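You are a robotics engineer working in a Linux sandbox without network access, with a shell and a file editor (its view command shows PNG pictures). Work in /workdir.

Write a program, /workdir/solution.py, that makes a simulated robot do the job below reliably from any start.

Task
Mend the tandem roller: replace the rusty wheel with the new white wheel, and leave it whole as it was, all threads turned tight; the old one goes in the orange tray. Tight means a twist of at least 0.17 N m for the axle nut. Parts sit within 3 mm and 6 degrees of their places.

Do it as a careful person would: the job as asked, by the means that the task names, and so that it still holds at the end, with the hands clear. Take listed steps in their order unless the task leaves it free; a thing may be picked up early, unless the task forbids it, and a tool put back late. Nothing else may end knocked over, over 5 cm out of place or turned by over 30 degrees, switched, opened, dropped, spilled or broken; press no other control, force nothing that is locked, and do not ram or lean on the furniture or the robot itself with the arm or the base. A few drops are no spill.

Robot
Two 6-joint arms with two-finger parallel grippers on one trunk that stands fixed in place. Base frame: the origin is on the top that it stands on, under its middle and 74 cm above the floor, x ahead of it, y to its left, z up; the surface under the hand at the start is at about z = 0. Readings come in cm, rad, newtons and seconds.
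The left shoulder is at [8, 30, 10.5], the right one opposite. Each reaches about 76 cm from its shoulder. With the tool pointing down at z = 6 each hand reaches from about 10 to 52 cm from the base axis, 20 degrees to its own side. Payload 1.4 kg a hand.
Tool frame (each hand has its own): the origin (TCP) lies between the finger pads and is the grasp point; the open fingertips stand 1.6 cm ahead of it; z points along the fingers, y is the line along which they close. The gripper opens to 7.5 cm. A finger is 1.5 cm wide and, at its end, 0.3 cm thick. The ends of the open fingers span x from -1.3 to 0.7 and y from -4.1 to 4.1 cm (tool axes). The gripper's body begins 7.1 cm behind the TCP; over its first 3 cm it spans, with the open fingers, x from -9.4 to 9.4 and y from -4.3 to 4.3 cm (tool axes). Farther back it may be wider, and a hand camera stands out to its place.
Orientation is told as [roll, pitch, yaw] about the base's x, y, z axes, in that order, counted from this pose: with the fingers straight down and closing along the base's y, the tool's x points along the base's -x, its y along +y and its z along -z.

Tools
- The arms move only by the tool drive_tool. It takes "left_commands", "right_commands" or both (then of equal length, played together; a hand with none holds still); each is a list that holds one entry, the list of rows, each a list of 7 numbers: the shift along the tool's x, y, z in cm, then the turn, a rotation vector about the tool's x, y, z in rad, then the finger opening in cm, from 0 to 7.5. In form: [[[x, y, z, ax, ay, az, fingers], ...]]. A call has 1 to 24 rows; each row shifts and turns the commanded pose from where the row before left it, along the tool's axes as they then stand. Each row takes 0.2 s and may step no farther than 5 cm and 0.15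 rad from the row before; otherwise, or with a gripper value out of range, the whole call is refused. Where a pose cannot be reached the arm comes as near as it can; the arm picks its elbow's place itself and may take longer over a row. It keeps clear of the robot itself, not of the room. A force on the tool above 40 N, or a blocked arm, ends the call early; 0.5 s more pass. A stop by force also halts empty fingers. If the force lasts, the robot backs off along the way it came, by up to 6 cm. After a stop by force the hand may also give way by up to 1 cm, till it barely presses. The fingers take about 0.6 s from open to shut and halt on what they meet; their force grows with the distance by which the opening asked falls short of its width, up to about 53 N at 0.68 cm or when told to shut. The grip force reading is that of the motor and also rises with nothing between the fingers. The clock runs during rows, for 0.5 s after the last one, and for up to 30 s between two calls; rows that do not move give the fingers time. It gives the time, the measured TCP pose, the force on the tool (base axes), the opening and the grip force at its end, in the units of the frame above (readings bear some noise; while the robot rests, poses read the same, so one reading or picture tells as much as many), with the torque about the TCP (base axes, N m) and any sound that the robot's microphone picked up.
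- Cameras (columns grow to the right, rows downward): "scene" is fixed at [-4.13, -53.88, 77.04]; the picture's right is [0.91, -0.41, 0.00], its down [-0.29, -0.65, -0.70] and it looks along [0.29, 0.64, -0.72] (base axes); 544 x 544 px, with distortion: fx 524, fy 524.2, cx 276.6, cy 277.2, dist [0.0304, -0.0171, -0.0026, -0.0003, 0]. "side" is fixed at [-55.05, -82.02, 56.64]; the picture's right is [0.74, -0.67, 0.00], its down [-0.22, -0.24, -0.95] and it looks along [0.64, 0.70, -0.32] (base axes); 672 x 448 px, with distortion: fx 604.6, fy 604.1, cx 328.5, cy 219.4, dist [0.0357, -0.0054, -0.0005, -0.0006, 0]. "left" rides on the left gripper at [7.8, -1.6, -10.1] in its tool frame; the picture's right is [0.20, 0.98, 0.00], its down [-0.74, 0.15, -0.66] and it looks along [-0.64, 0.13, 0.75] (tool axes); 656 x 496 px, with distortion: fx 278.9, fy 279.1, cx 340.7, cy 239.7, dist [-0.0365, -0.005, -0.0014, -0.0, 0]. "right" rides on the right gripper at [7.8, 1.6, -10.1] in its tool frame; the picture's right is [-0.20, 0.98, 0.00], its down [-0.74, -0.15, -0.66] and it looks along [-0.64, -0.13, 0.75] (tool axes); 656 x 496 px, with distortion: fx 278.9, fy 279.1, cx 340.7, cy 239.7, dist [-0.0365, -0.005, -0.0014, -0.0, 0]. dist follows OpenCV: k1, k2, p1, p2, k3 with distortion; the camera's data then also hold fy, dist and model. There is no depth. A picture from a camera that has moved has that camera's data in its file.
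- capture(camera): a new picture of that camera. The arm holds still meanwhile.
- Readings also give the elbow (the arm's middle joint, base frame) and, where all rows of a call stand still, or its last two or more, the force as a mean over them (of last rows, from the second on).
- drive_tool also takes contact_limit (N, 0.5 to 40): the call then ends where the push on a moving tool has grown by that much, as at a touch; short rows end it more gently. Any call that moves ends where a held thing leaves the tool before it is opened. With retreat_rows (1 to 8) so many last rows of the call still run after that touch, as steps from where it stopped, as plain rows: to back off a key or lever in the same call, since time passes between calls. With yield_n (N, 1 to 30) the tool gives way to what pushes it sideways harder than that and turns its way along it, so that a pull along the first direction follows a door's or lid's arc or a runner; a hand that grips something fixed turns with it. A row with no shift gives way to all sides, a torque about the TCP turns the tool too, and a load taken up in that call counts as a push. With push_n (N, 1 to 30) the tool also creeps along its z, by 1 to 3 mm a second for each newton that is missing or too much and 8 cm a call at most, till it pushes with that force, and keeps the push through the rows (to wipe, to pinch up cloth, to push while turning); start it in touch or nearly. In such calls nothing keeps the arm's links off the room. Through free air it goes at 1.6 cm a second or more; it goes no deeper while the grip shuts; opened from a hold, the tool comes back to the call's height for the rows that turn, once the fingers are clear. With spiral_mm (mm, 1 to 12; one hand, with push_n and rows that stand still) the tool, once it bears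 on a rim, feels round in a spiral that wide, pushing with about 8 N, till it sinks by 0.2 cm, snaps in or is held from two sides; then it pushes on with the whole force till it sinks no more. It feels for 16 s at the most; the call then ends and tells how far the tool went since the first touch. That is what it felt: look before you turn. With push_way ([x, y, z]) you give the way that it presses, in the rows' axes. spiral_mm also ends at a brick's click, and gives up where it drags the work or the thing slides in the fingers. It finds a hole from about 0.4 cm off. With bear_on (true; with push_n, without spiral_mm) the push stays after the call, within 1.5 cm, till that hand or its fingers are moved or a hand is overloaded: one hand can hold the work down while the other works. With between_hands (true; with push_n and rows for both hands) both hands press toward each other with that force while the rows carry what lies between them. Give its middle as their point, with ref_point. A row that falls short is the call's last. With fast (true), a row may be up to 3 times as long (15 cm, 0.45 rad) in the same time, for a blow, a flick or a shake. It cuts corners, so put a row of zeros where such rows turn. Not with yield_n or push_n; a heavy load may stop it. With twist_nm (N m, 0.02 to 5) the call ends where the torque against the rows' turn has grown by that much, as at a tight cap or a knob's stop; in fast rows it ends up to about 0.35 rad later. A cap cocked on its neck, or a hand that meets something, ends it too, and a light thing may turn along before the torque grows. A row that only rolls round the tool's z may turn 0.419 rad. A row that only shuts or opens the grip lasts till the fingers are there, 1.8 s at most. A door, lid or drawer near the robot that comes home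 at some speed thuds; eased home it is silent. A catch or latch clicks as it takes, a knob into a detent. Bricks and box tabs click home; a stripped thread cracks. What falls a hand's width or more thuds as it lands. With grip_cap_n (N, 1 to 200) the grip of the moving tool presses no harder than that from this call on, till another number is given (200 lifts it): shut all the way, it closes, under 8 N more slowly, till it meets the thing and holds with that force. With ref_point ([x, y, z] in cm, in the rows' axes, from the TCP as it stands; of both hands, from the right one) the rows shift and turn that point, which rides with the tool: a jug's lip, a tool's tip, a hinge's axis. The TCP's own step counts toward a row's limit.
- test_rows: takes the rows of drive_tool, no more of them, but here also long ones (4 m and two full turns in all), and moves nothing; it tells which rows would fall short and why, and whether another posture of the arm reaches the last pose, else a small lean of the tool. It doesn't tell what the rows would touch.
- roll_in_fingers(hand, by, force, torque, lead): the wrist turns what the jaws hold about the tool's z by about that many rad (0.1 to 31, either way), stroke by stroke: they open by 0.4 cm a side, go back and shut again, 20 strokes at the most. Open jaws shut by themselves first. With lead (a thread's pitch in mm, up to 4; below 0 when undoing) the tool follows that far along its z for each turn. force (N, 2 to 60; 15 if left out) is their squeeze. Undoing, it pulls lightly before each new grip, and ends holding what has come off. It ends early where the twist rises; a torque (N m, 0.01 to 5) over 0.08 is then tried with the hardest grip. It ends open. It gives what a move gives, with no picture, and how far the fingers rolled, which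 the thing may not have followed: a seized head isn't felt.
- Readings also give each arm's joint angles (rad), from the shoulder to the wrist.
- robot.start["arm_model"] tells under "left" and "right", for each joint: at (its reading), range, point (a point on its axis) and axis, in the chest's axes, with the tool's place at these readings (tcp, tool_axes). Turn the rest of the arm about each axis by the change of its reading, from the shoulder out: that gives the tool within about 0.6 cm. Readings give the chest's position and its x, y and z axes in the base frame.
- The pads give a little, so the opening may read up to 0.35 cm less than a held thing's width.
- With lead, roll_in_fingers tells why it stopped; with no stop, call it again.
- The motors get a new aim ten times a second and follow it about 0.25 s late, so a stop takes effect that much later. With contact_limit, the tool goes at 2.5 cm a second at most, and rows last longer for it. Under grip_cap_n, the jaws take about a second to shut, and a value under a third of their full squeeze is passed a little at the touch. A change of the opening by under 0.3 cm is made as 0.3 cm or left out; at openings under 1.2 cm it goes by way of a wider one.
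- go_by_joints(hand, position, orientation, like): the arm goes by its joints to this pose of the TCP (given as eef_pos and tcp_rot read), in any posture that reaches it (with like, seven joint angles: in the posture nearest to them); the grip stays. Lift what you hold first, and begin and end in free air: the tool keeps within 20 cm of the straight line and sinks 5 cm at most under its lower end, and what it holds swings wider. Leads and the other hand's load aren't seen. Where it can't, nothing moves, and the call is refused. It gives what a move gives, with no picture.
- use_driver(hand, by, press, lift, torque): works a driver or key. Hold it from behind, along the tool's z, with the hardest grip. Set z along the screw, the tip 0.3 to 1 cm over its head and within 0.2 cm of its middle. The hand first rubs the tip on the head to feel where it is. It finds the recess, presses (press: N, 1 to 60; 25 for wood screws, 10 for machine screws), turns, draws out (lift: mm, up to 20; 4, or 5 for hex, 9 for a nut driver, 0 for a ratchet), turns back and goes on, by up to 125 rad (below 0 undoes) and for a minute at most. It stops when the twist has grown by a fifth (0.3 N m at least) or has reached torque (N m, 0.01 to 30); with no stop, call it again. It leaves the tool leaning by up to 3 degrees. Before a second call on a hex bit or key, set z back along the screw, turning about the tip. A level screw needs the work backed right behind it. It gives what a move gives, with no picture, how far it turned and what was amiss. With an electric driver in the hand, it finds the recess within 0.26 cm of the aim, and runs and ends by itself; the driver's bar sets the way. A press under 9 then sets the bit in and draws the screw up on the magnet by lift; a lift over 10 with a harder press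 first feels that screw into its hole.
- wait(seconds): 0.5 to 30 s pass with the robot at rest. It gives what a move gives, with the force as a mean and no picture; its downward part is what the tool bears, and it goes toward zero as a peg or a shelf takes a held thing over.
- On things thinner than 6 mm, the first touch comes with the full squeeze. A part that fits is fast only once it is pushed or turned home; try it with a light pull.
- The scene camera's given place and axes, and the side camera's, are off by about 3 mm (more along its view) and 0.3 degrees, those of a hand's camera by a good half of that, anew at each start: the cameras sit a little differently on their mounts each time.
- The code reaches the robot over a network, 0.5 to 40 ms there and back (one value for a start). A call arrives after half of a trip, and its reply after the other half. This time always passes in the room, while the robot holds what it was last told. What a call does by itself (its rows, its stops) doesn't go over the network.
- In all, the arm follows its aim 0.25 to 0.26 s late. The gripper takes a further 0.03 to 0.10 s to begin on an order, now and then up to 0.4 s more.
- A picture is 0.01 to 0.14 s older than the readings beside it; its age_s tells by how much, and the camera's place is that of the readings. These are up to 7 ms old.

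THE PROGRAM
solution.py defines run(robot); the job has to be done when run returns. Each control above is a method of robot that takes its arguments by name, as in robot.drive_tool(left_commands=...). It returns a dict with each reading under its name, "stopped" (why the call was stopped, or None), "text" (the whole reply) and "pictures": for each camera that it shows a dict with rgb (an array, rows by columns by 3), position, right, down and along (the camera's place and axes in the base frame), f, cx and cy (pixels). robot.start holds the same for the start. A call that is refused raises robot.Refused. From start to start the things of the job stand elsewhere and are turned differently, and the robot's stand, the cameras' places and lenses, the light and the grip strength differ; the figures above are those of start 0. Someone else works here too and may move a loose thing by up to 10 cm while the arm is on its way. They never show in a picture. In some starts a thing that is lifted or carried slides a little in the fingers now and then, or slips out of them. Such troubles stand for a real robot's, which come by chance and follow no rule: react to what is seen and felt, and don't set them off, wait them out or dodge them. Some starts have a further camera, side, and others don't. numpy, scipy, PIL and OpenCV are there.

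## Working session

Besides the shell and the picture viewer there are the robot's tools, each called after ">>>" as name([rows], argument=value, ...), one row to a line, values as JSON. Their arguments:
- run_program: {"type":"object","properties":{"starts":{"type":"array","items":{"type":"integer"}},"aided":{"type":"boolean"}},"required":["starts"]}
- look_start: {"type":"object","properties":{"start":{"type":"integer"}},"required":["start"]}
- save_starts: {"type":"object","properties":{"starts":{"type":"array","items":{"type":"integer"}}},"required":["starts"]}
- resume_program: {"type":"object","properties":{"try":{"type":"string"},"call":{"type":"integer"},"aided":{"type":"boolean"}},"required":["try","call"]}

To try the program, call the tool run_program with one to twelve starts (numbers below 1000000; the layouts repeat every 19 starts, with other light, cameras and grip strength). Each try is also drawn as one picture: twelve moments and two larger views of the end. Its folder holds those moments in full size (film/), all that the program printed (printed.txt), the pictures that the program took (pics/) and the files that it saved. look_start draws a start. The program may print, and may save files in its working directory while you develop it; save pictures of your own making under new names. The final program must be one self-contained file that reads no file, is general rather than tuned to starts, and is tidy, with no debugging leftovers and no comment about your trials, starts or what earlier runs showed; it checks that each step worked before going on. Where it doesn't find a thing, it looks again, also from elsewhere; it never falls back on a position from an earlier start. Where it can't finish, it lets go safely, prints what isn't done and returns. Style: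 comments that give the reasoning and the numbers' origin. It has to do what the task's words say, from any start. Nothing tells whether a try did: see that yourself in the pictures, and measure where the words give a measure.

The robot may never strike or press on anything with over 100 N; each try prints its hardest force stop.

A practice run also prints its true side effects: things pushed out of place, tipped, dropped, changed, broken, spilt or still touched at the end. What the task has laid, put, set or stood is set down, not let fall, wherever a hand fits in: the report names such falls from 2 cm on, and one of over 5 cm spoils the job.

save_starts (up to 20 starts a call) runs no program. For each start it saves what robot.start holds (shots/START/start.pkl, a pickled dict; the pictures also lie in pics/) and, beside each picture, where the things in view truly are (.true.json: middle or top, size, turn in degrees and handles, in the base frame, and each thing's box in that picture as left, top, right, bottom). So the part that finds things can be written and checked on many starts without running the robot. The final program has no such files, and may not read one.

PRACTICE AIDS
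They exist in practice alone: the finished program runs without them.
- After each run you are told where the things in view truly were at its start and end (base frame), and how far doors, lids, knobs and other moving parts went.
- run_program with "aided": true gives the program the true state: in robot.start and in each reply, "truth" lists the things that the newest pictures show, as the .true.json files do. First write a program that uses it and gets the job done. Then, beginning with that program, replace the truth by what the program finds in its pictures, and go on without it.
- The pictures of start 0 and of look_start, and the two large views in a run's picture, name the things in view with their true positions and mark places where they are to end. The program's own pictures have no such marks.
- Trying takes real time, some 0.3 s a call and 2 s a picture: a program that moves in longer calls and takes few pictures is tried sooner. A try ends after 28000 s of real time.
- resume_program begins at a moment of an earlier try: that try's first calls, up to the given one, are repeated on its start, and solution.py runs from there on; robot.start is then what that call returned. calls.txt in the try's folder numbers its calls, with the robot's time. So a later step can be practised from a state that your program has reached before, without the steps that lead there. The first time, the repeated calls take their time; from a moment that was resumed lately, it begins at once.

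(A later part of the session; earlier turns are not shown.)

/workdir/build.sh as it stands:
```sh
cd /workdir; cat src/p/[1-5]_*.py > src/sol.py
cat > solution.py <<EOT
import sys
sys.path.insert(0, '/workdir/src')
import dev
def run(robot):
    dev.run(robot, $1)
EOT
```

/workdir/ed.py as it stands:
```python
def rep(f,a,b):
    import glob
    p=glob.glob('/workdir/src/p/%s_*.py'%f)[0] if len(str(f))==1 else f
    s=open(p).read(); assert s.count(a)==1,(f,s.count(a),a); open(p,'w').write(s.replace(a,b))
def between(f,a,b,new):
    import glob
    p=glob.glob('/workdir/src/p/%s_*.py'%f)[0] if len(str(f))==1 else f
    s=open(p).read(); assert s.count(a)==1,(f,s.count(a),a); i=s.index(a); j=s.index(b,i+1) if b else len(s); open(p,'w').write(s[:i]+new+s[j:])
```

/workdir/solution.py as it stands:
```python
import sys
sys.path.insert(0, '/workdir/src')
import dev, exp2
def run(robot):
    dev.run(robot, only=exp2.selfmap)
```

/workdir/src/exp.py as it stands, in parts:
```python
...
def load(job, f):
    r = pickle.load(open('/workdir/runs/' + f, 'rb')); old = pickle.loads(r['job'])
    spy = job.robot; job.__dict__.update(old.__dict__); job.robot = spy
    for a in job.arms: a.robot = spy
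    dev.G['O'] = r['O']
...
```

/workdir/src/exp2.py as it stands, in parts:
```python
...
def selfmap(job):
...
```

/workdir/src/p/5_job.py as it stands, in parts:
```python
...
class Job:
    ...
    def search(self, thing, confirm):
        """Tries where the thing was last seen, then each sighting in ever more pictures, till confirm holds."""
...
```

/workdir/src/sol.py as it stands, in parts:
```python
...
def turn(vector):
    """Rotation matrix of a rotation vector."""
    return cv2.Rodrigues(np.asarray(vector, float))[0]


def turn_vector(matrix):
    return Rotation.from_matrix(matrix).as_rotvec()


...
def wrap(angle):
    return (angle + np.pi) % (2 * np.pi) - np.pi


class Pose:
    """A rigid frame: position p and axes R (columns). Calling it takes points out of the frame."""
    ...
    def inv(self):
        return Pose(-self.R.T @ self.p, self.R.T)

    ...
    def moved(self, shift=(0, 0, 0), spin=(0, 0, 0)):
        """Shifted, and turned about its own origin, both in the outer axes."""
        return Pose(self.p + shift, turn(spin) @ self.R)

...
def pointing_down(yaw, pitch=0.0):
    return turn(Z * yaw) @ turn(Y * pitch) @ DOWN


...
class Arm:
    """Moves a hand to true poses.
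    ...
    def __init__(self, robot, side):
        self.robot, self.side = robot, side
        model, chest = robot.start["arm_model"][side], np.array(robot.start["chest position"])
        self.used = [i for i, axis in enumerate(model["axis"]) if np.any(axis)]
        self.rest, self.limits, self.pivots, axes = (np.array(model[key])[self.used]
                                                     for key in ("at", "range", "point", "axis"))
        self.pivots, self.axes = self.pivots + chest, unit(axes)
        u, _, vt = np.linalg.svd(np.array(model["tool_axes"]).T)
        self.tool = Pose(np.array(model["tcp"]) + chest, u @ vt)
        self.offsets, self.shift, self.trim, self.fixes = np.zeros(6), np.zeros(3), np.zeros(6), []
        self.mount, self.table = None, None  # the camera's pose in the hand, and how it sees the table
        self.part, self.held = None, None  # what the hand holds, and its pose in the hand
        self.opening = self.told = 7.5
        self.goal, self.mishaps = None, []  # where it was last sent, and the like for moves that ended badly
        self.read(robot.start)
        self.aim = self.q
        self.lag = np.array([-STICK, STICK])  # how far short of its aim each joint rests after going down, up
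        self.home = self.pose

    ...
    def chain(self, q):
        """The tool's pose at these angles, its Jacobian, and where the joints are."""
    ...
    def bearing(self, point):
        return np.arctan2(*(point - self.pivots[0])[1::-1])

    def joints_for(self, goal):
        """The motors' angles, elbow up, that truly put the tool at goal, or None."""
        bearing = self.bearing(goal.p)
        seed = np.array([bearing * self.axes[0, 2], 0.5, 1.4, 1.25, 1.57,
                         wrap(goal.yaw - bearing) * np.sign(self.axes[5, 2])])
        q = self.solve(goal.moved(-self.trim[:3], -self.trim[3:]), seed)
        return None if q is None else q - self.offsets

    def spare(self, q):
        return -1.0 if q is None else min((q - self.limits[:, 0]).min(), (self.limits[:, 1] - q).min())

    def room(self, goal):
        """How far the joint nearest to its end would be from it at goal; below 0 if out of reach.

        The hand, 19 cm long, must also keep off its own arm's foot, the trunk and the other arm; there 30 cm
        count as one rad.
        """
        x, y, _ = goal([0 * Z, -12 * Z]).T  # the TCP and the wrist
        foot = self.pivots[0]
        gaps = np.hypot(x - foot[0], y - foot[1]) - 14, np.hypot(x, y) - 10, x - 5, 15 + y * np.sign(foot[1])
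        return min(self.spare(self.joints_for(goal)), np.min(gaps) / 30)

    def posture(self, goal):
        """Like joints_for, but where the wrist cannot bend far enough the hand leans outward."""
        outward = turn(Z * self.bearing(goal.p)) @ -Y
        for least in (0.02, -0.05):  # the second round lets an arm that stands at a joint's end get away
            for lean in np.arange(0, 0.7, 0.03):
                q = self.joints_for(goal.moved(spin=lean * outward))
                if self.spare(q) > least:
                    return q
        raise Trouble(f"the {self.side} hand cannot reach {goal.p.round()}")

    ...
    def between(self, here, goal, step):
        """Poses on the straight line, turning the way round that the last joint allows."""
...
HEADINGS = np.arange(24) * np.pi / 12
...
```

```bash
cd /workdir; python3 - <<'E'
import pickle, numpy as np
o=pickle.load(open('runs/032_start14/selfmap.pkl','rb'))
print(len(o)); 
for k in (0,5,40,200): print(o[k][:5], o[k][5][:900]); print()
E
```

```text
418
('left', np.float64(0.5), 1.8, 0, np.float64(-1.8325957145940461)) left hand would fall short: row 21, 22, 23 (row 21: the arm would meet the robot's body; short by 0.6 cm and 0.0 rad; no clear posture reaches the last pose from here; it does with the tool turned by [-0.122, 0.506, 0.0] rad about the base axes)

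('left', np.float64(0.5), 1.8, 0, np.float64(0.0)) left hand would fall short: row 18, 19, 20, 21, 22, 23 (row 18: the arm would meet the robot's body; short by 0.5 cm and 0.0 rad; no clear posture reaches the last pose from here; it does with the tool turned by [-0.244, 0.454, 0.0] rad about the base axes)

('left', np.float64(0.0), 1.8, 0, np.float64(0.7330382858376184)) every row is in reach

('left', np.float64(-1.3), 10, 0, np.float64(-1.0995574287564276)) every row is in reach
```

```bash
cd /workdir; python3 - <<'E'
import pickle, numpy as np, re, collections
o=pickle.load(open('runs/032_start14/selfmap.pkl','rb'))
T=collections.OrderedDict()
for side,b,z,p,tw,t in o:
    m=re.search(r'fall short: row ([\d, ]+) \(row \d+: ([^;]*)',t)
    if t.startswith('REF'): v='REF'
    elif not m: v='  -'
    else:
        rows=[int(x) for x in m.group(1).split(',')]
        # last contiguous run
        k=rows[-1]
        while k-1 in rows: k-=1
        v='%3d'%(32-(k-2))+('' if 'body' in m.group(2) else '?')+('' if rows[-1]==23 else '*')
    T.setdefault((side,round(b,1),z,p),[]).append(v)
print(' '*26,*['%5d'%x for x in np.arange(-105,106,21)])
for k,v in T.items(): print('%-26s'%str(k).replace('np.float64',''),*['%5s'%x for x in v])
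print(set(re.sub(r'[\d.-]+','#',t)[:160].split('(')[-1] for *_,t in o if 'body' not in t))
E
```

```text
                            -105   -84   -63   -42   -21     0    21    42    63    84   105
('left', (0.5), 1.8, 0)       13    12    11    12    16    16    12     -    11    12    13
('left', (0.5), 5, 0)         13    12    12    11    15    15     -     -    11    12    13
('left', (0.5), 10, 0)        11     -     -     -     -     -     -     -     -     -    11
('left', (0.0), 1.8, 0)       13    12    11    12    16    16    12     -    11    12    13
('left', (0.0), 5, 0)         13    12    12    11    15    14     -     -    11    12    13
('left', (0.0), 10, 0)        11     -     -     -     -     -     -     -     -     -    11
('left', (0.0), 1.8, -0.25)    13    12    12    13    18    19    14     -    12    12    13
('left', (0.0), 1.8, 0.25)    12    11     -    12    13    13     -     -     -    11    12
('left', (-0.5), 1.8, 0)      14    12    11    12    16    16    12     -    11    12    13
('left', (-0.5), 5, 0)        13    12    12    11    15    14     -     -    11    12    13
('left', (-0.5), 10, 0)       11     -     -     -     -     -     -     -     -     -    11
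('left', (-1.0), 1.8, 0)      17    15    15    14    16    16    12     -    11    13    15
('left', (-1.0), 5, 0)        14    14    13    13    15    14     -     -    11    12    13
('left', (-1.0), 10, 0)       11     -     -     -     -     -     -     -     -    11    11
('left', (-1.0), 1.8, -0.25)    15    15    15    15    18    19    14     -    12    14    15
('left', (-1.0), 1.8, 0.25)    17    15    14    13    13    13     -     -     -    12    14
('left', (-1.3), 1.8, 0)      24    16    30    25    16    16    12     -    14    16    16
('left', (-1.3), 5, 0)        15    15    15    14    15    14     -    11    13    14    15
('left', (-1.3), 10, 0)       11     -     -     -     -     -     -     -     -     -    11
('left', (-1.6), 1.8, 0)      32    32    32    32    32    32    32    32    32    32    32
('left', (-1.6), 5, 0)        32    32    32    32    32    32    32    32    32    32    32
('left', (-1.6), 10, 0)       32    32    32    32    32    32    32    30    32    32    29
('left', (-1.9), 1.8, 0)      32    32    32    32    32    32    32    32    32    32    32
('left', (-1.9), 5, 0)        32    32    32    32    32    32    32    32    32    32    32
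('left', (-1.9), 10, 0)       32    32    32    32    32    32   32*    32    32    32    11
('right', (-0.0), 1.8, 0)     13    12    11     -    12    16    16    12    11    12    13
('right', (-0.0), 5, 0)       13    12    11     -     -    14    15    11    12    12    13
('right', (-0.0), 10, 0)      11     -     -     -     -     -     -     -     -     -    11
('right', (-0.0), 1.8, -0.25)    13    12    12     -    14    19    18    13    12    12    13
('right', (-0.0), 1.8, 0.25)    12    11     -     -     -    13    13    12     -    11    12
('right', (1.0), 1.8, 0)      15    13    11     -    12    16    16    14    14    15    17
('right', (1.0), 5, 0)        13    12    11     -     -    14    14    13    13    14    14
('right', (1.0), 10, 0)       11     -     -     -     -     -     -     -     -     -    11
('right', (1.0), 1.8, -0.25)    15    14    12     -    14    19    18    15    15    14    15
('right', (1.0), 1.8, 0.25)    14    12     -     -     -    13    13    13    14    15    17
('right', (1.6), 1.8, 0)      32    32    32    32    32    32    32    32    32    32    32
('right', (1.6), 5, 0)        32    32    32    32    32    32    32    32    32    32    32
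('right', (1.6), 10, 0)       29    32    32    30    32    32    32    32    32    32    32
{'every row is in reach'}
```

```bash
cd /workdir; cat >> src/exp2.py <<'E'
def selfmap2(job):
    out = []; rng = np.random.default_rng(0)
    while len(out) < 1200:
        arm = job.arms[len(out) % 2]
        sgn = np.sign(arm.pivots[0][1])
        p = np.array([rng.uniform(5, 24), sgn * rng.uniform(-16, 36), 0])
        b, twist, pitch = arm.bearing(p), rng.uniform(-1.95, 1.95), rng.choice([0, 0, 0, -0.25, 0.25])
        goal = Pose(p + Z * 1.8, pointing_down(b + twist, pitch))
        if arm.room(goal) < 0: continue
        poses = [Pose(arm.pivots[0] * (1, 1, 0) + turn(Z * b / 2) @ (32, 0, 14), pointing_down((b + twist) / 2)), Pose(p + (8, 0, 16), goal.R)]
        poses += [Pose(p + Z * z, goal.R) for z in (16, 12, 9, 7, 5, 3.5, 1.8)]
        rows, t = [], arm.read_pose
        for q in poses:
            s = t.inv * q; t = q
            rows.append([round(float(v), 6) for v in (*s.p, *turn_vector(s.R), 6.3)])
        try: text = job.robot.r.test_rows(**{arm.side + '_commands': [rows]})['text']
        except job.robot.Refused as e: text = 'REF ' + str(e)
        out.append((arm.side, goal.p, goal.R, twist, pitch, text))
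    pickle.dump(out, open('selfmap.pkl', 'wb'))
E
sed -i 's/exp2.selfmap/exp2.selfmap2/' solution.py
```

```text
(no output)
```

>>> run_program(starts=[14], aided=true)

```text
start 14: the program ran to its end; ended at 22 s after 1202 calls; force stops 0; side effects: none; picture: runs/033_start14/film.png
truly, at the start (base frame, cm): white wheel middle [27.8, 9.6, 2.4], turned -90.0 degrees; white wheel middle [22.0, 30.0, 0.8], turned -60.0 degrees; side plate middle [28.5, 6.0, 4.1], turned -90.0 degrees; axle nut middle [27.8, 9.6, 4.2], turned -90.0 degrees; axle nut middle [27.8, 2.4, 4.2], turned -90.0 degrees; rusty wheel middle [27.8, 2.4, 2.4], turned -90.0 degrees; orange tray top [27.8, -17.5, 0.4], turned -90.0 degrees; plate gasket middle [30.8, -38.5, 2.0], turned 0.0 degrees; parts board middle [28.8, -41.5, 0.9], turned -90.0 degrees; orange tray middle [27.8, -17.5, 1.5], turned -90.0 degrees; backplate middle [30.8, -45.7, 2.1], turned 0.0 degrees; leaflet middle [47.6, 3.3, 13.3], turned -90.0 degrees; door offcut middle [32.8, -64.0, 3.2], turned -90.0 degrees; leaflet middle [53.9, -64.0, 13.3], turned -90.0 degrees
truly, at the end (base frame, cm): white wheel middle [27.8, 9.6, 2.4], turned -90.0 degrees; white wheel middle [22.0, 30.0, 0.8], turned -60.0 degrees; side plate middle [28.5, 6.0, 4.1], turned -90.0 degrees; axle nut middle [27.8, 9.6, 4.2], turned -90.0 degrees; axle nut middle [27.8, 2.4, 4.2], turned -90.0 degrees; rusty wheel middle [27.8, 2.4, 2.4], turned -90.0 degrees; orange tray top [27.8, -17.5, 0.4], turned -90.0 degrees; plate gasket middle [30.8, -38.5, 2.0], turned 0.0 degrees; parts board middle [28.8, -41.5, 0.9], turned -90.0 degrees; orange tray middle [27.8, -17.5, 1.5], turned -90.0 degrees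; backplate middle [30.8, -45.7, 2.1], turned 0.0 degrees; leaflet middle [47.6, 3.3, 13.3], turned -90.0 degrees; door offcut middle [32.8, -64.0, 3.2], turned -90.0 degrees; leaflet middle [53.9, -64.0, 13.3], turned -90.0 degrees
```

```bash
cd /workdir; cat > tmp/self.py <<'E'
import sys; sys.path.insert(0,'src')
import pickle, numpy as np, re, types
from sol import *
np.set_printoptions(linewidth=200, suppress=True, precision=1)
st=pickle.load(open('runs/033_start14/start.pkl','rb')); rb=types.SimpleNamespace(start=st)
A={s:Arm(rb,s) for s in ('left','right')}
a=A['left']; t,_,piv=a.chain(a.q); print('last pivots in tool', t.inv(np.array(piv[3:])))
o=pickle.load(open('runs/033_start14/selfmap.pkl','rb'))
D=[]
for side,p,R,tw,pitch,t in o:
    m=re.search(r'fall short: row ([\d, ]+) \(row \d+: ([^;]*)',t)
    rows=[int(x) for x in m.group(1).split(',')] if m else []
    arm=A[side]; g=Pose(p,R); sg=np.sign(arm.pivots[0][1])
    room=min(arm.room(g),arm.room(g.moved(Z)))
    D.append((side,g,rows,room,tw,pitch,m and m.group(2),sg))
ok=[d for d in D if d[3]>0.04]
print(len(D),len(ok),'fail among accepted',sum(9 in d[2] for d in ok),'ok among rejected',sum(9 not in d[2] for d in D if d[3]<=0.04))
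for side,g,rows,room,tw,pitch,why,sg in ok:
    if 9 in rows:
        cam=g((10,-2*sg,-10)); 
        print(side[0],g.p[:2]*(1,sg),'yaw',round(np.degrees(g.yaw*sg)),'tw',round(np.degrees(tw*sg)),pitch,'room',round(room,2),rows[0],why[-12:],'cam',cam[:2]*(1,sg),'foot',round(np.hypot(*(cam-A[side].pivots[0])[:2]),1),'wrist',g((-4.4,0,-12))[:2]*(1,sg),g((4.4,0,-12))[:2]*(1,sg))
E
python3 tmp/self.py | awk 'NR<=4 || $0!~/foot [0-7]\./' | head -70
```

```text
last pivots in tool [[ -4.4  -0.1 -24. ]
 [ -8.3  -0.1 -16.6]
 [ -4.4  -0.  -13.1]]
1200 1005 fail among accepted 60 ok among rejected 103
l [10.7  6. ] yaw 176 tw -105 0.0 room 0.08 7 robot's body cam [20.8  7.2] foot 27.2 wrist [6.3 6.3] [15.1  5.6]
l [12.7 -5.7] yaw -171 tw -91 0.0 room 0.13 2 he shoulder) cam [22.2 -2.1] foot 36.0 wrist [ 8.3 -6.4] [17. -5.]
r [ 21.4 -12.9] yaw -44 tw 27 0.0 room 0.07 2 he shoulder) cam [12.8 -7.5] foot 38.1 wrist [ 24.6 -15.9] [18.2 -9.9]
l [13.5  5.1] yaw -116 tw -43 0.25 room 0.08 2 he shoulder) cam [14.9 12.5] foot 19.7 wrist [10.3 -1.3] [14.1  6.3]
r [8.4 8.7] yaw -102 tw -18 -0.25 room 0.07 9 robot's body cam [ 9. 21.] foot 9.5 wrist [8.1 7.4] [ 9.9 15.8]
l [8.4 9. ] yaw -166 tw -82 0.0 room 0.08 7 robot's body cam [17.6 13.3] foot 20.3 wrist [4.1 7.9] [12.6 10. ]
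l [13.9  3.1] yaw -132 tw -59 0.0 room 0.14 8 robot's body cam [19.1 11.9] foot 22.4 wrist [10.9 -0.1] [16.8  6.4]
r [  8.5 -13.6] yaw -48 tw 38 0.0 room 0.05 2 he shoulder) cam [ 0.4 -7.5] foot 37.9 wrist [ 11.4 -16.9] [  5.6 -10.4]
r [10.6  8. ] yaw -88 tw -10 0.25 room 0.06 2 he shoulder) cam [ 8.4 15.1] foot 15.1 wrist [10.8  0.7] [10.6  9.3]
l [10.5 -4.5] yaw 177 tw -100 0.0 room 0.05 7 robot's body cam [20.6 -3.1] foot 36.1 wrist [ 6.1 -4.3] [14.9 -4.8]
l [ 9.3 15. ] yaw -2 tw 76 0.0 room 0.05 8 robot's body cam [-0.8 13.3] foot 18.0 wrist [13.7 14.8] [ 4.9 15.1]
r [12.7 -6. ] yaw 172 tw -108 0.25 room 0.04 7 robot's body cam [20.1 -5. ] foot 37.8 wrist [ 5.5 -5. ] [14.  -6.2]
r [ 9.  14.9] yaw 175 tw -106 -0.25 room 0.05 2 he shoulder) cam [21.3 15.9] foot 20.8 wrist [ 7.7 15. ] [16.2 14.3]
r [10.4 -6.6] yaw -162 tw -79 0.0 room 0.08 2 he shoulder) cam [19.3 -1.6] foot 34.3 wrist [ 6.2 -8. ] [14.6 -5.3]
r [9.7 8.3] yaw -176 tw -95 0.0 room 0.09 7 robot's body cam [19.6 11. ] foot 23.3 wrist [5.4 7.9] [14.1  8.6]
l [14.8 16.8] yaw -165 tw -108 0.0 room 0.06 3 he shoulder) cam [23.9 21.4] foot 19.9 wrist [10.6 15.7] [19. 18.]
r [14.1  1.9] yaw 5 tw 79 -0.25 room 0.04 9 robot's body cam [ 2.1 -1.1] foot 31.4 wrist [15.4  2. ] [6.9 1.3]
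l [11.9 -1.7] yaw -145 tw -65 0.0 room 0.07 7 robot's body cam [18.9  5.8] foot 27.5 wrist [ 8.3 -4.2] [15.5  0.9]
r [11.5 11.6] yaw -103 tw -30 0.25 room 0.13 2 he shoulder) cam [11.2 19.1] foot 12.1 wrist [9.9 4.5] [11.8 12.8]
r [10.1  9.2] yaw -172 tw -93 0.25 room 0.04 6 robot's body cam [16.9 12.1] foot 21.0 wrist [2.9 8.2] [11.3  9.3]
l [11.8 -2.3] yaw -165 tw -85 0.0 room 0.07 7 robot's body cam [20.9  2.3] foot 31.5 wrist [ 7.5 -3.4] [16.  -1.1]
r [11.4 14.6] yaw -141 tw -71 0.0 room 0.08 9 robot's body cam [18.  22.4] foot 14.2 wrist [ 7.9 11.9] [14.8 17.4]
r [7.  9.4] yaw -172 tw -84 0.0 room 0.06 6 robot's body cam [16.6 12.8] foot 20.2 wrist [2.6 8.7] [11.3 10. ]
l [12.7 15.8] yaw -137 tw -72 0.0 room 0.06 9 robot's body cam [18.6 24.1] foot 13.9 wrist [ 9.5 12.8] [15.9 18.8]
r [ 17.6 -13.7] yaw -61 tw 14 0.0 room 0.04 2 he shoulder) cam [11.1 -5.9] foot 36.3 wrist [ 19.7 -17.6] [15.5 -9.9]
r [11.5  0.9] yaw -158 tw -78 0.0 room 0.05 8 robot's body cam [20.   6.6] foot 27.3 wrist [ 7.5 -0.8] [15.6  2.6]
l [ 8.2 -7.7] yaw 162 tw -112 -0.25 room 0.04 2 he shoulder) cam [20.4 -9.6] foot 42.1 wrist [ 7.  -7.3] [ 15.1 -10. ]
l [14.3 15.8] yaw -155 tw -96 0.0 room 0.08 9 robot's body cam [22.6 21.8] foot 18.5 wrist [10.3 14. ] [18.3 17.7]
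l [11.5  0.8] yaw -165 tw -85 0.0 room 0.05 8 robot's body cam [20.6  5.4] foot 28.6 wrist [ 7.2 -0.3] [15.7  2. ]
r [ 8.9 15. ] yaw -142 tw -63 0.0 room 0.04 6 robot's body cam [15.6 22.7] foot 12.0 wrist [ 5.4 12.3] [12.3 17.7]
l [7.2 9.9] yaw -174 tw -88 0.0 room 0.07 8 robot's body cam [17.  12.9] foot 20.3 wrist [2.8 9.5] [11.6 10.4]
l [ 7.1 14.5] yaw 166 tw -108 0.0 room 0.05 2 he shoulder) cam [17.3 14.1] foot 19.5 wrist [ 2.8 15.6] [11.4 13.5]
r [11.6  3.6] yaw -117 tw -39 -0.25 room 0.07 9 robot's body cam [15.4 15.3] foot 17.4 wrist [11.   2.4] [14.9 10. ]
r [ 6.7 11.8] yaw -75 tw 13 0.25 room 0.06 2 he shoulder) cam [ 2.9 18.2] foot 12.2 wrist [8.6 4.8] [ 6.4 13. ]
l [ 6.8 14.8] yaw -7 tw 80 0.0 room 0.04 6 robot's body cam [-3.3 14.1] foot 18.5 wrist [11.2 14.2] [ 2.5 15.3]
r [14.5 -0.5] yaw -11 tw 63 -0.25 room 0.05 9 robot's body cam [ 2.2 -0.1] foot 30.3 wrist [15.8 -0.7] [7.4 0.9]
r [15.  -0.5] yaw -166 tw -92 0.25 room 0.07 9 robot's body cam [21.5  3.2] foot 30.9 wrist [ 8.  -2.2] [16.3 -0.1]
r [10.2 10.3] yaw -129 tw -51 0.25 room 0.05 3 he shoulder) cam [13.2 17.2] foot 14.7 wrist [5.6 4.7] [11.  11.3]
l [11.6 -1.3] yaw 172 tw -108 0.0 room 0.06 9 robot's body cam [21.8 -0.7] foot 34.5 wrist [ 7.2 -0.7] [15.9 -1.9]
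l [11.4  4.8] yaw -144 tw -66 0.0 room 0.08 8 robot's body cam [18.3 12.4] foot 21.5 wrist [7.9 2.2] [14.9  7.5]
l [16.  18.3] yaw -150 tw -100 0.0 room 0.04 3 he shoulder) cam [23.6 25.1] foot 18.3 wrist [12.2 16.1] [19.8 20.6]
r [ 9.6 14.7] yaw -138 tw -61 0.0 room 0.06 9 robot's body cam [15.6 22.9] foot 11.9 wrist [ 6.3 11.7] [12.8 17.7]
l [ 8.  11.4] yaw -89 tw -5 0.0 room 0.1 8 robot's body cam [ 5.9 21.4] foot 8.6 wrist [8.1 7. ] [ 8.  15.8]
r [ 7.4 12.1] yaw -81 tw 5 0.25 room 0.07 2 he shoulder) cam [ 4.2 19. ] foot 11.2 wrist [8.5 5. ] [ 7.2 13.4]
l [12.  15.6] yaw -166 tw -99 0.0 room 0.05 3 he shoulder) cam [21.2 20. ] foot 18.2 wrist [ 7.7 14.6] [16.2 16.7]
l [  6.5 -13.8] yaw -94 tw -5 0.0 room 0.04 2 he shoulder) cam [ 5.3 -3.6] foot 33.7 wrist [  6.2 -18.2] [ 6.9 -9.4]
r [10.3 -5.8] yaw 178 tw -99 0.0 room 0.06 7 robot's body cam [20.4 -4.1] foot 37.0 wrist [ 5.9 -5.6] [14.7 -5.9]
r [10.3 -6. ] yaw 169 tw -108 0.0 room 0.06 8 robot's body cam [20.5 -6. ] foot 38.8 wrist [ 6.  -5.2] [14.6 -6.9]
r [11.8  5.6] yaw 172 tw -112 0.0 room 0.1 8 robot's body cam [21.9  6.2] foot 28.7 wrist [7.4 6.3] [16.1  5. ]
r [  9.2 -13.3] yaw -133 tw -47 0.0 room 0.06 2 he shoulder) cam [14.5 -4.6] foot 35.6 wrist [  6.2 -16.5] [ 12.2 -10.1]
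l [ 12.1 -13.7] yaw -117 tw -35 0.0 room 0.04 2 he shoulder) cam [14.8 -3.9] foot 35.0 wrist [ 10.1 -17.6] [14.1 -9.8]
r [14.7  1.7] yaw -132 tw -59 0.25 room 0.09 2 he shoulder) cam [18.1  8.4] foot 24.7 wrist [ 9.9 -3.7] [15.6  2.7]
l [  9.5 -12.3] yaw -60 tw 25 0.0 room 0.09 2 he shoulder) cam [ 2.7 -4.7] foot 34.8 wrist [ 11.7 -16.1] [ 7.2 -8.5]
r [12.   7.4] yaw -128 tw -53 0.25 room 0.05 2 he shoulder) cam [14.9 14.4] foot 18.0 wrist [7.6 1.7] [12.8  8.5]
l [ 12.1 -13.2] yaw -114 tw -32 0.0 room 0.06 2 he shoulder) cam [14.3 -3.3] foot 34.3 wrist [ 10.4 -17.2] [13.9 -9.2]
r [12.5  7.3] yaw -120 tw -46 0.25 room 0.07 2 he shoulder) cam [14.4 14.6] foot 17.5 wrist [8.9 1. ] [13.2  8.4]
l [11.2  3.9] yaw -129 tw -50 0.0 room 0.06 6 robot's body cam [15.9 13. ] foot 19.7 wrist [8.4 0.5] [13.9  7.4]
```

```bash
cd /workdir; cat >> tmp/self.py <<'E'
print('-----')
DD=[d for d in D if not d[2] or 'body' in d[6]]
F=[];y=[];S=[]
for side,g,rows,room,tw,pitch,why,sg in DD:
    arm=A[side]; P=g([(0,0,0),(-4.4,0,-13),(10,-2*sg,-10),(-9.4,0,-7)])
    F.append(np.r_[np.hypot(*(P-arm.pivots[0])[:,:2].T),np.hypot(*P[:,:2].T),P[:,0]]); y.append(9 in rows); S.append(min(arm.spare(arm.joints_for(g)),arm.spare(arm.joints_for(g.moved(Z)))))
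F=np.array(F);y=np.array(y);S=np.array(S); k=S>0.04; F,y=F[k],y[k]; DD=[d for d,kk in zip(DD,k) if kk]
print(len(y),y.sum())
for j in range(12): print(j,'ok min',np.sort(F[~y,j])[[0,3,10]])
def ev(t):
    acc=(F-t).min(1)>1.2
    print(t,'false accept',(acc&y).sum(),'false reject',(~acc&~y).sum(),'of',(~y).sum())
    return acc
acc=ev(np.array([12,12,6,0, 9,10.5,6,0, 5,0,-9,-9]))
for d,f in zip([d for d,a in zip(DD,acc&y) if a],F[acc&y]): print(d[1].p[:2]*(1,d[7]),round(np.degrees(d[4]*d[7])),d[5],f)
E
python3 tmp/self.py | sed -n '/-----/,$p'
```

```text
-----
618 74
0 ok min [14.1 14.4 14.7]
1 ok min [15.5 15.9 16.4]
2 ok min [6.6 7.  7.3]
3 ok min [16.3 17.8 18.5]
4 ok min [10.2 10.6 10.9]
5 ok min [ 8.4  9.8 10.5]
6 ok min [2.6 3.3 4.8]
7 ok min [3.5 5.2 5.9]
8 ok min [5.4 6.5 7.4]
9 ok min [1.9 4.9 7.5]
10 ok min [-4.1 -2.7 -1.8]
11 ok min [-2.2 -0.   3. ]
[12.  12.   6.   0.   9.  10.5  6.   0.   5.   0.  -9.  -9. ] false accept 8 false reject 73 of 544
[ 9.3 15. ] 76 0.0 [15.4 17.  18.  19.9 17.6 20.2 13.3 23.7  9.3 13.7 -0.8 18.7]
[11.4 14.6] -71 0.0 [16.3 18.2 14.2 21.3 18.5 14.3 28.7  9.6 11.4  7.9 18.   4. ]
[12.7 15.8] -72 0.0 [15.7 17.6 13.9 20.6 20.3 15.9 30.4 11.  12.7  9.5 18.6  5.8]
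[14.3 15.8] -96 0.0 [16.4 16.6 18.5 18.1 21.3 17.4 31.4 13.2 14.3 10.3 22.6  5.7]
[ 8.9 15. ] -63 0.0 [15.3 17.7 12.  21.2 17.4 13.5 27.5  9.4  8.9  5.4 15.6  1.4]
[ 8.8 15.9] 72 0.0 [14.3 16.3 16.6 19.4 18.2 20.3 15.2 23.4  8.8 13.2 -1.4 18.1]
[ 6.8 14.8] 80 0.0 [15.2 16.6 18.5 19.3 16.3 18.1 14.5 21.1  6.8 11.2 -3.3 16.1]
[ 9.6 14.7] -61 0.0 [15.7 18.3 11.9 21.9 17.6 13.3 27.7  8.8  9.6  6.3 15.6  2.7]
```

```bash
cd /workdir; python3 - <<'E'
from ed import *
between(4,'''        The hand, 19 cm long, must also keep off''','''    def posture(''','''        Fingers, wrist and camera must also keep off the arm's own foot and the trunk, by the distances at which
        the robot stops by itself, and off the other arm; there 30 cm count as one rad.
        """
        x, y, _ = goal([(0, 0, 0), (-4.4, 0, -13), self.bracket]).T
        foot = self.pivots[0]
        gaps = np.r_[np.hypot(x - foot[0], y - foot[1]) - (12, 12, 6), np.hypot(x, y) - (9, 10.5, 6),
                     x[0] - 5, 15 + y[0] * np.sign(foot[1])]
        return min(self.spare(self.joints_for(goal)), gaps.min() / 30)

''')
rep(4,'''        self.mount, self.table = None, None  # the camera's''','''        self.bracket = (10, -2 * np.sign(self.pivots[0][1]), -10)  # the camera's far end in the hand
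        self.mount, self.table = None, None  # the camera's''')
E
sh build.sh ""; cat > tmp/reach.py <<'E'
import sys; sys.path.insert(0,'src')
import pickle, numpy as np, types, glob, json
from sol import *
st=pickle.load(open('runs/033_start14/start.pkl','rb')); rb=types.SimpleNamespace(start=st)
A=[Arm(rb,s) for s in ('left','right')]
for y in range(44,-14,-2):
    s=''
    for x in range(0,58,2):
        best=-1
        for a in A:
            for yaw in HEADINGS[::2]:
                g=Pose((x,y,1.8),pointing_down(yaw))
                if abs(wrap(yaw-a.bearing(g.p)))<2.1 and best<0.2: best=max(best,min(a.room(g),a.room(g.moved(Z))))
        s+='#' if best>0.19 else '+' if best>0.1 else '.' if best>0.04 else ' '
    print('%3d'%y,s)
E
python3 tmp/reach.py; python3 - <<'E'
import json,glob,numpy as np
for s in range(19):
    f=glob.glob(f'/workdir/shots/{s}/pics/*scene.true.json')
    if not f: continue
    t=json.load(open(f[0])); t=t if isinstance(t,list) else t.get('things',t)
    print(s,[np.round(x['centre'][:2]).tolist() for x in t if x['name']=='white wheel' and x.get('centre',[0,0,9])[2]<1],end='; ')
E
```

```text
 44     ..+++##################+ 
 42       ..++#################+ 
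 40         .++#################.
 38          .+#################+
 36          .++################+
 34           .+################+
 32           .+################.
 30           .+################.
 28           .+################.
 26           .+################+
 24          .++################+
 22          .+#################+
 20         .++#################.
 18       ..++#################+ 
 16     ..+++##################+ 
 14     .++####################+ 
 12     .+#####################. 
 10     .+####################+  
  8     .++##################++  
  6      .+#################+..  
  4      .++################+.   
  2       ++###############++.   
  0       .+###############+.    
 -2       ++###############++.   
 -4      .++################+.   
 -6      .+#################+..  
 -8     .++##################++  
-10     .+####################+  
-12     .+#####################. 
0 [[18.0, 23.0]]; 1 [[27.0, 9.0]]; 2 [[12.0, 9.0]]; 3 [[13.0, 2.0]]; 4 [[43.0, 15.0]]; 5 [[36.0, 10.0]]; 6 [[21.0, 6.0]]; 7 [[27.0, -4.0]]; 8 [[22.0, 17.0]]; 9 [[23.0, 21.0]]; 10 [[26.0, 12.0]]; 11 [[22.0, 9.0]]; 12 [[18.0, 9.0]]; 13 [[20.0, 23.0]]; 14 [[22.0, 30.0]]; 15 [[26.0, -8.0]]; 16 [[11.0, 7.0]]; 17 [[22.0, 19.0]]; 18 [[16.0, 13.0]]; 
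```

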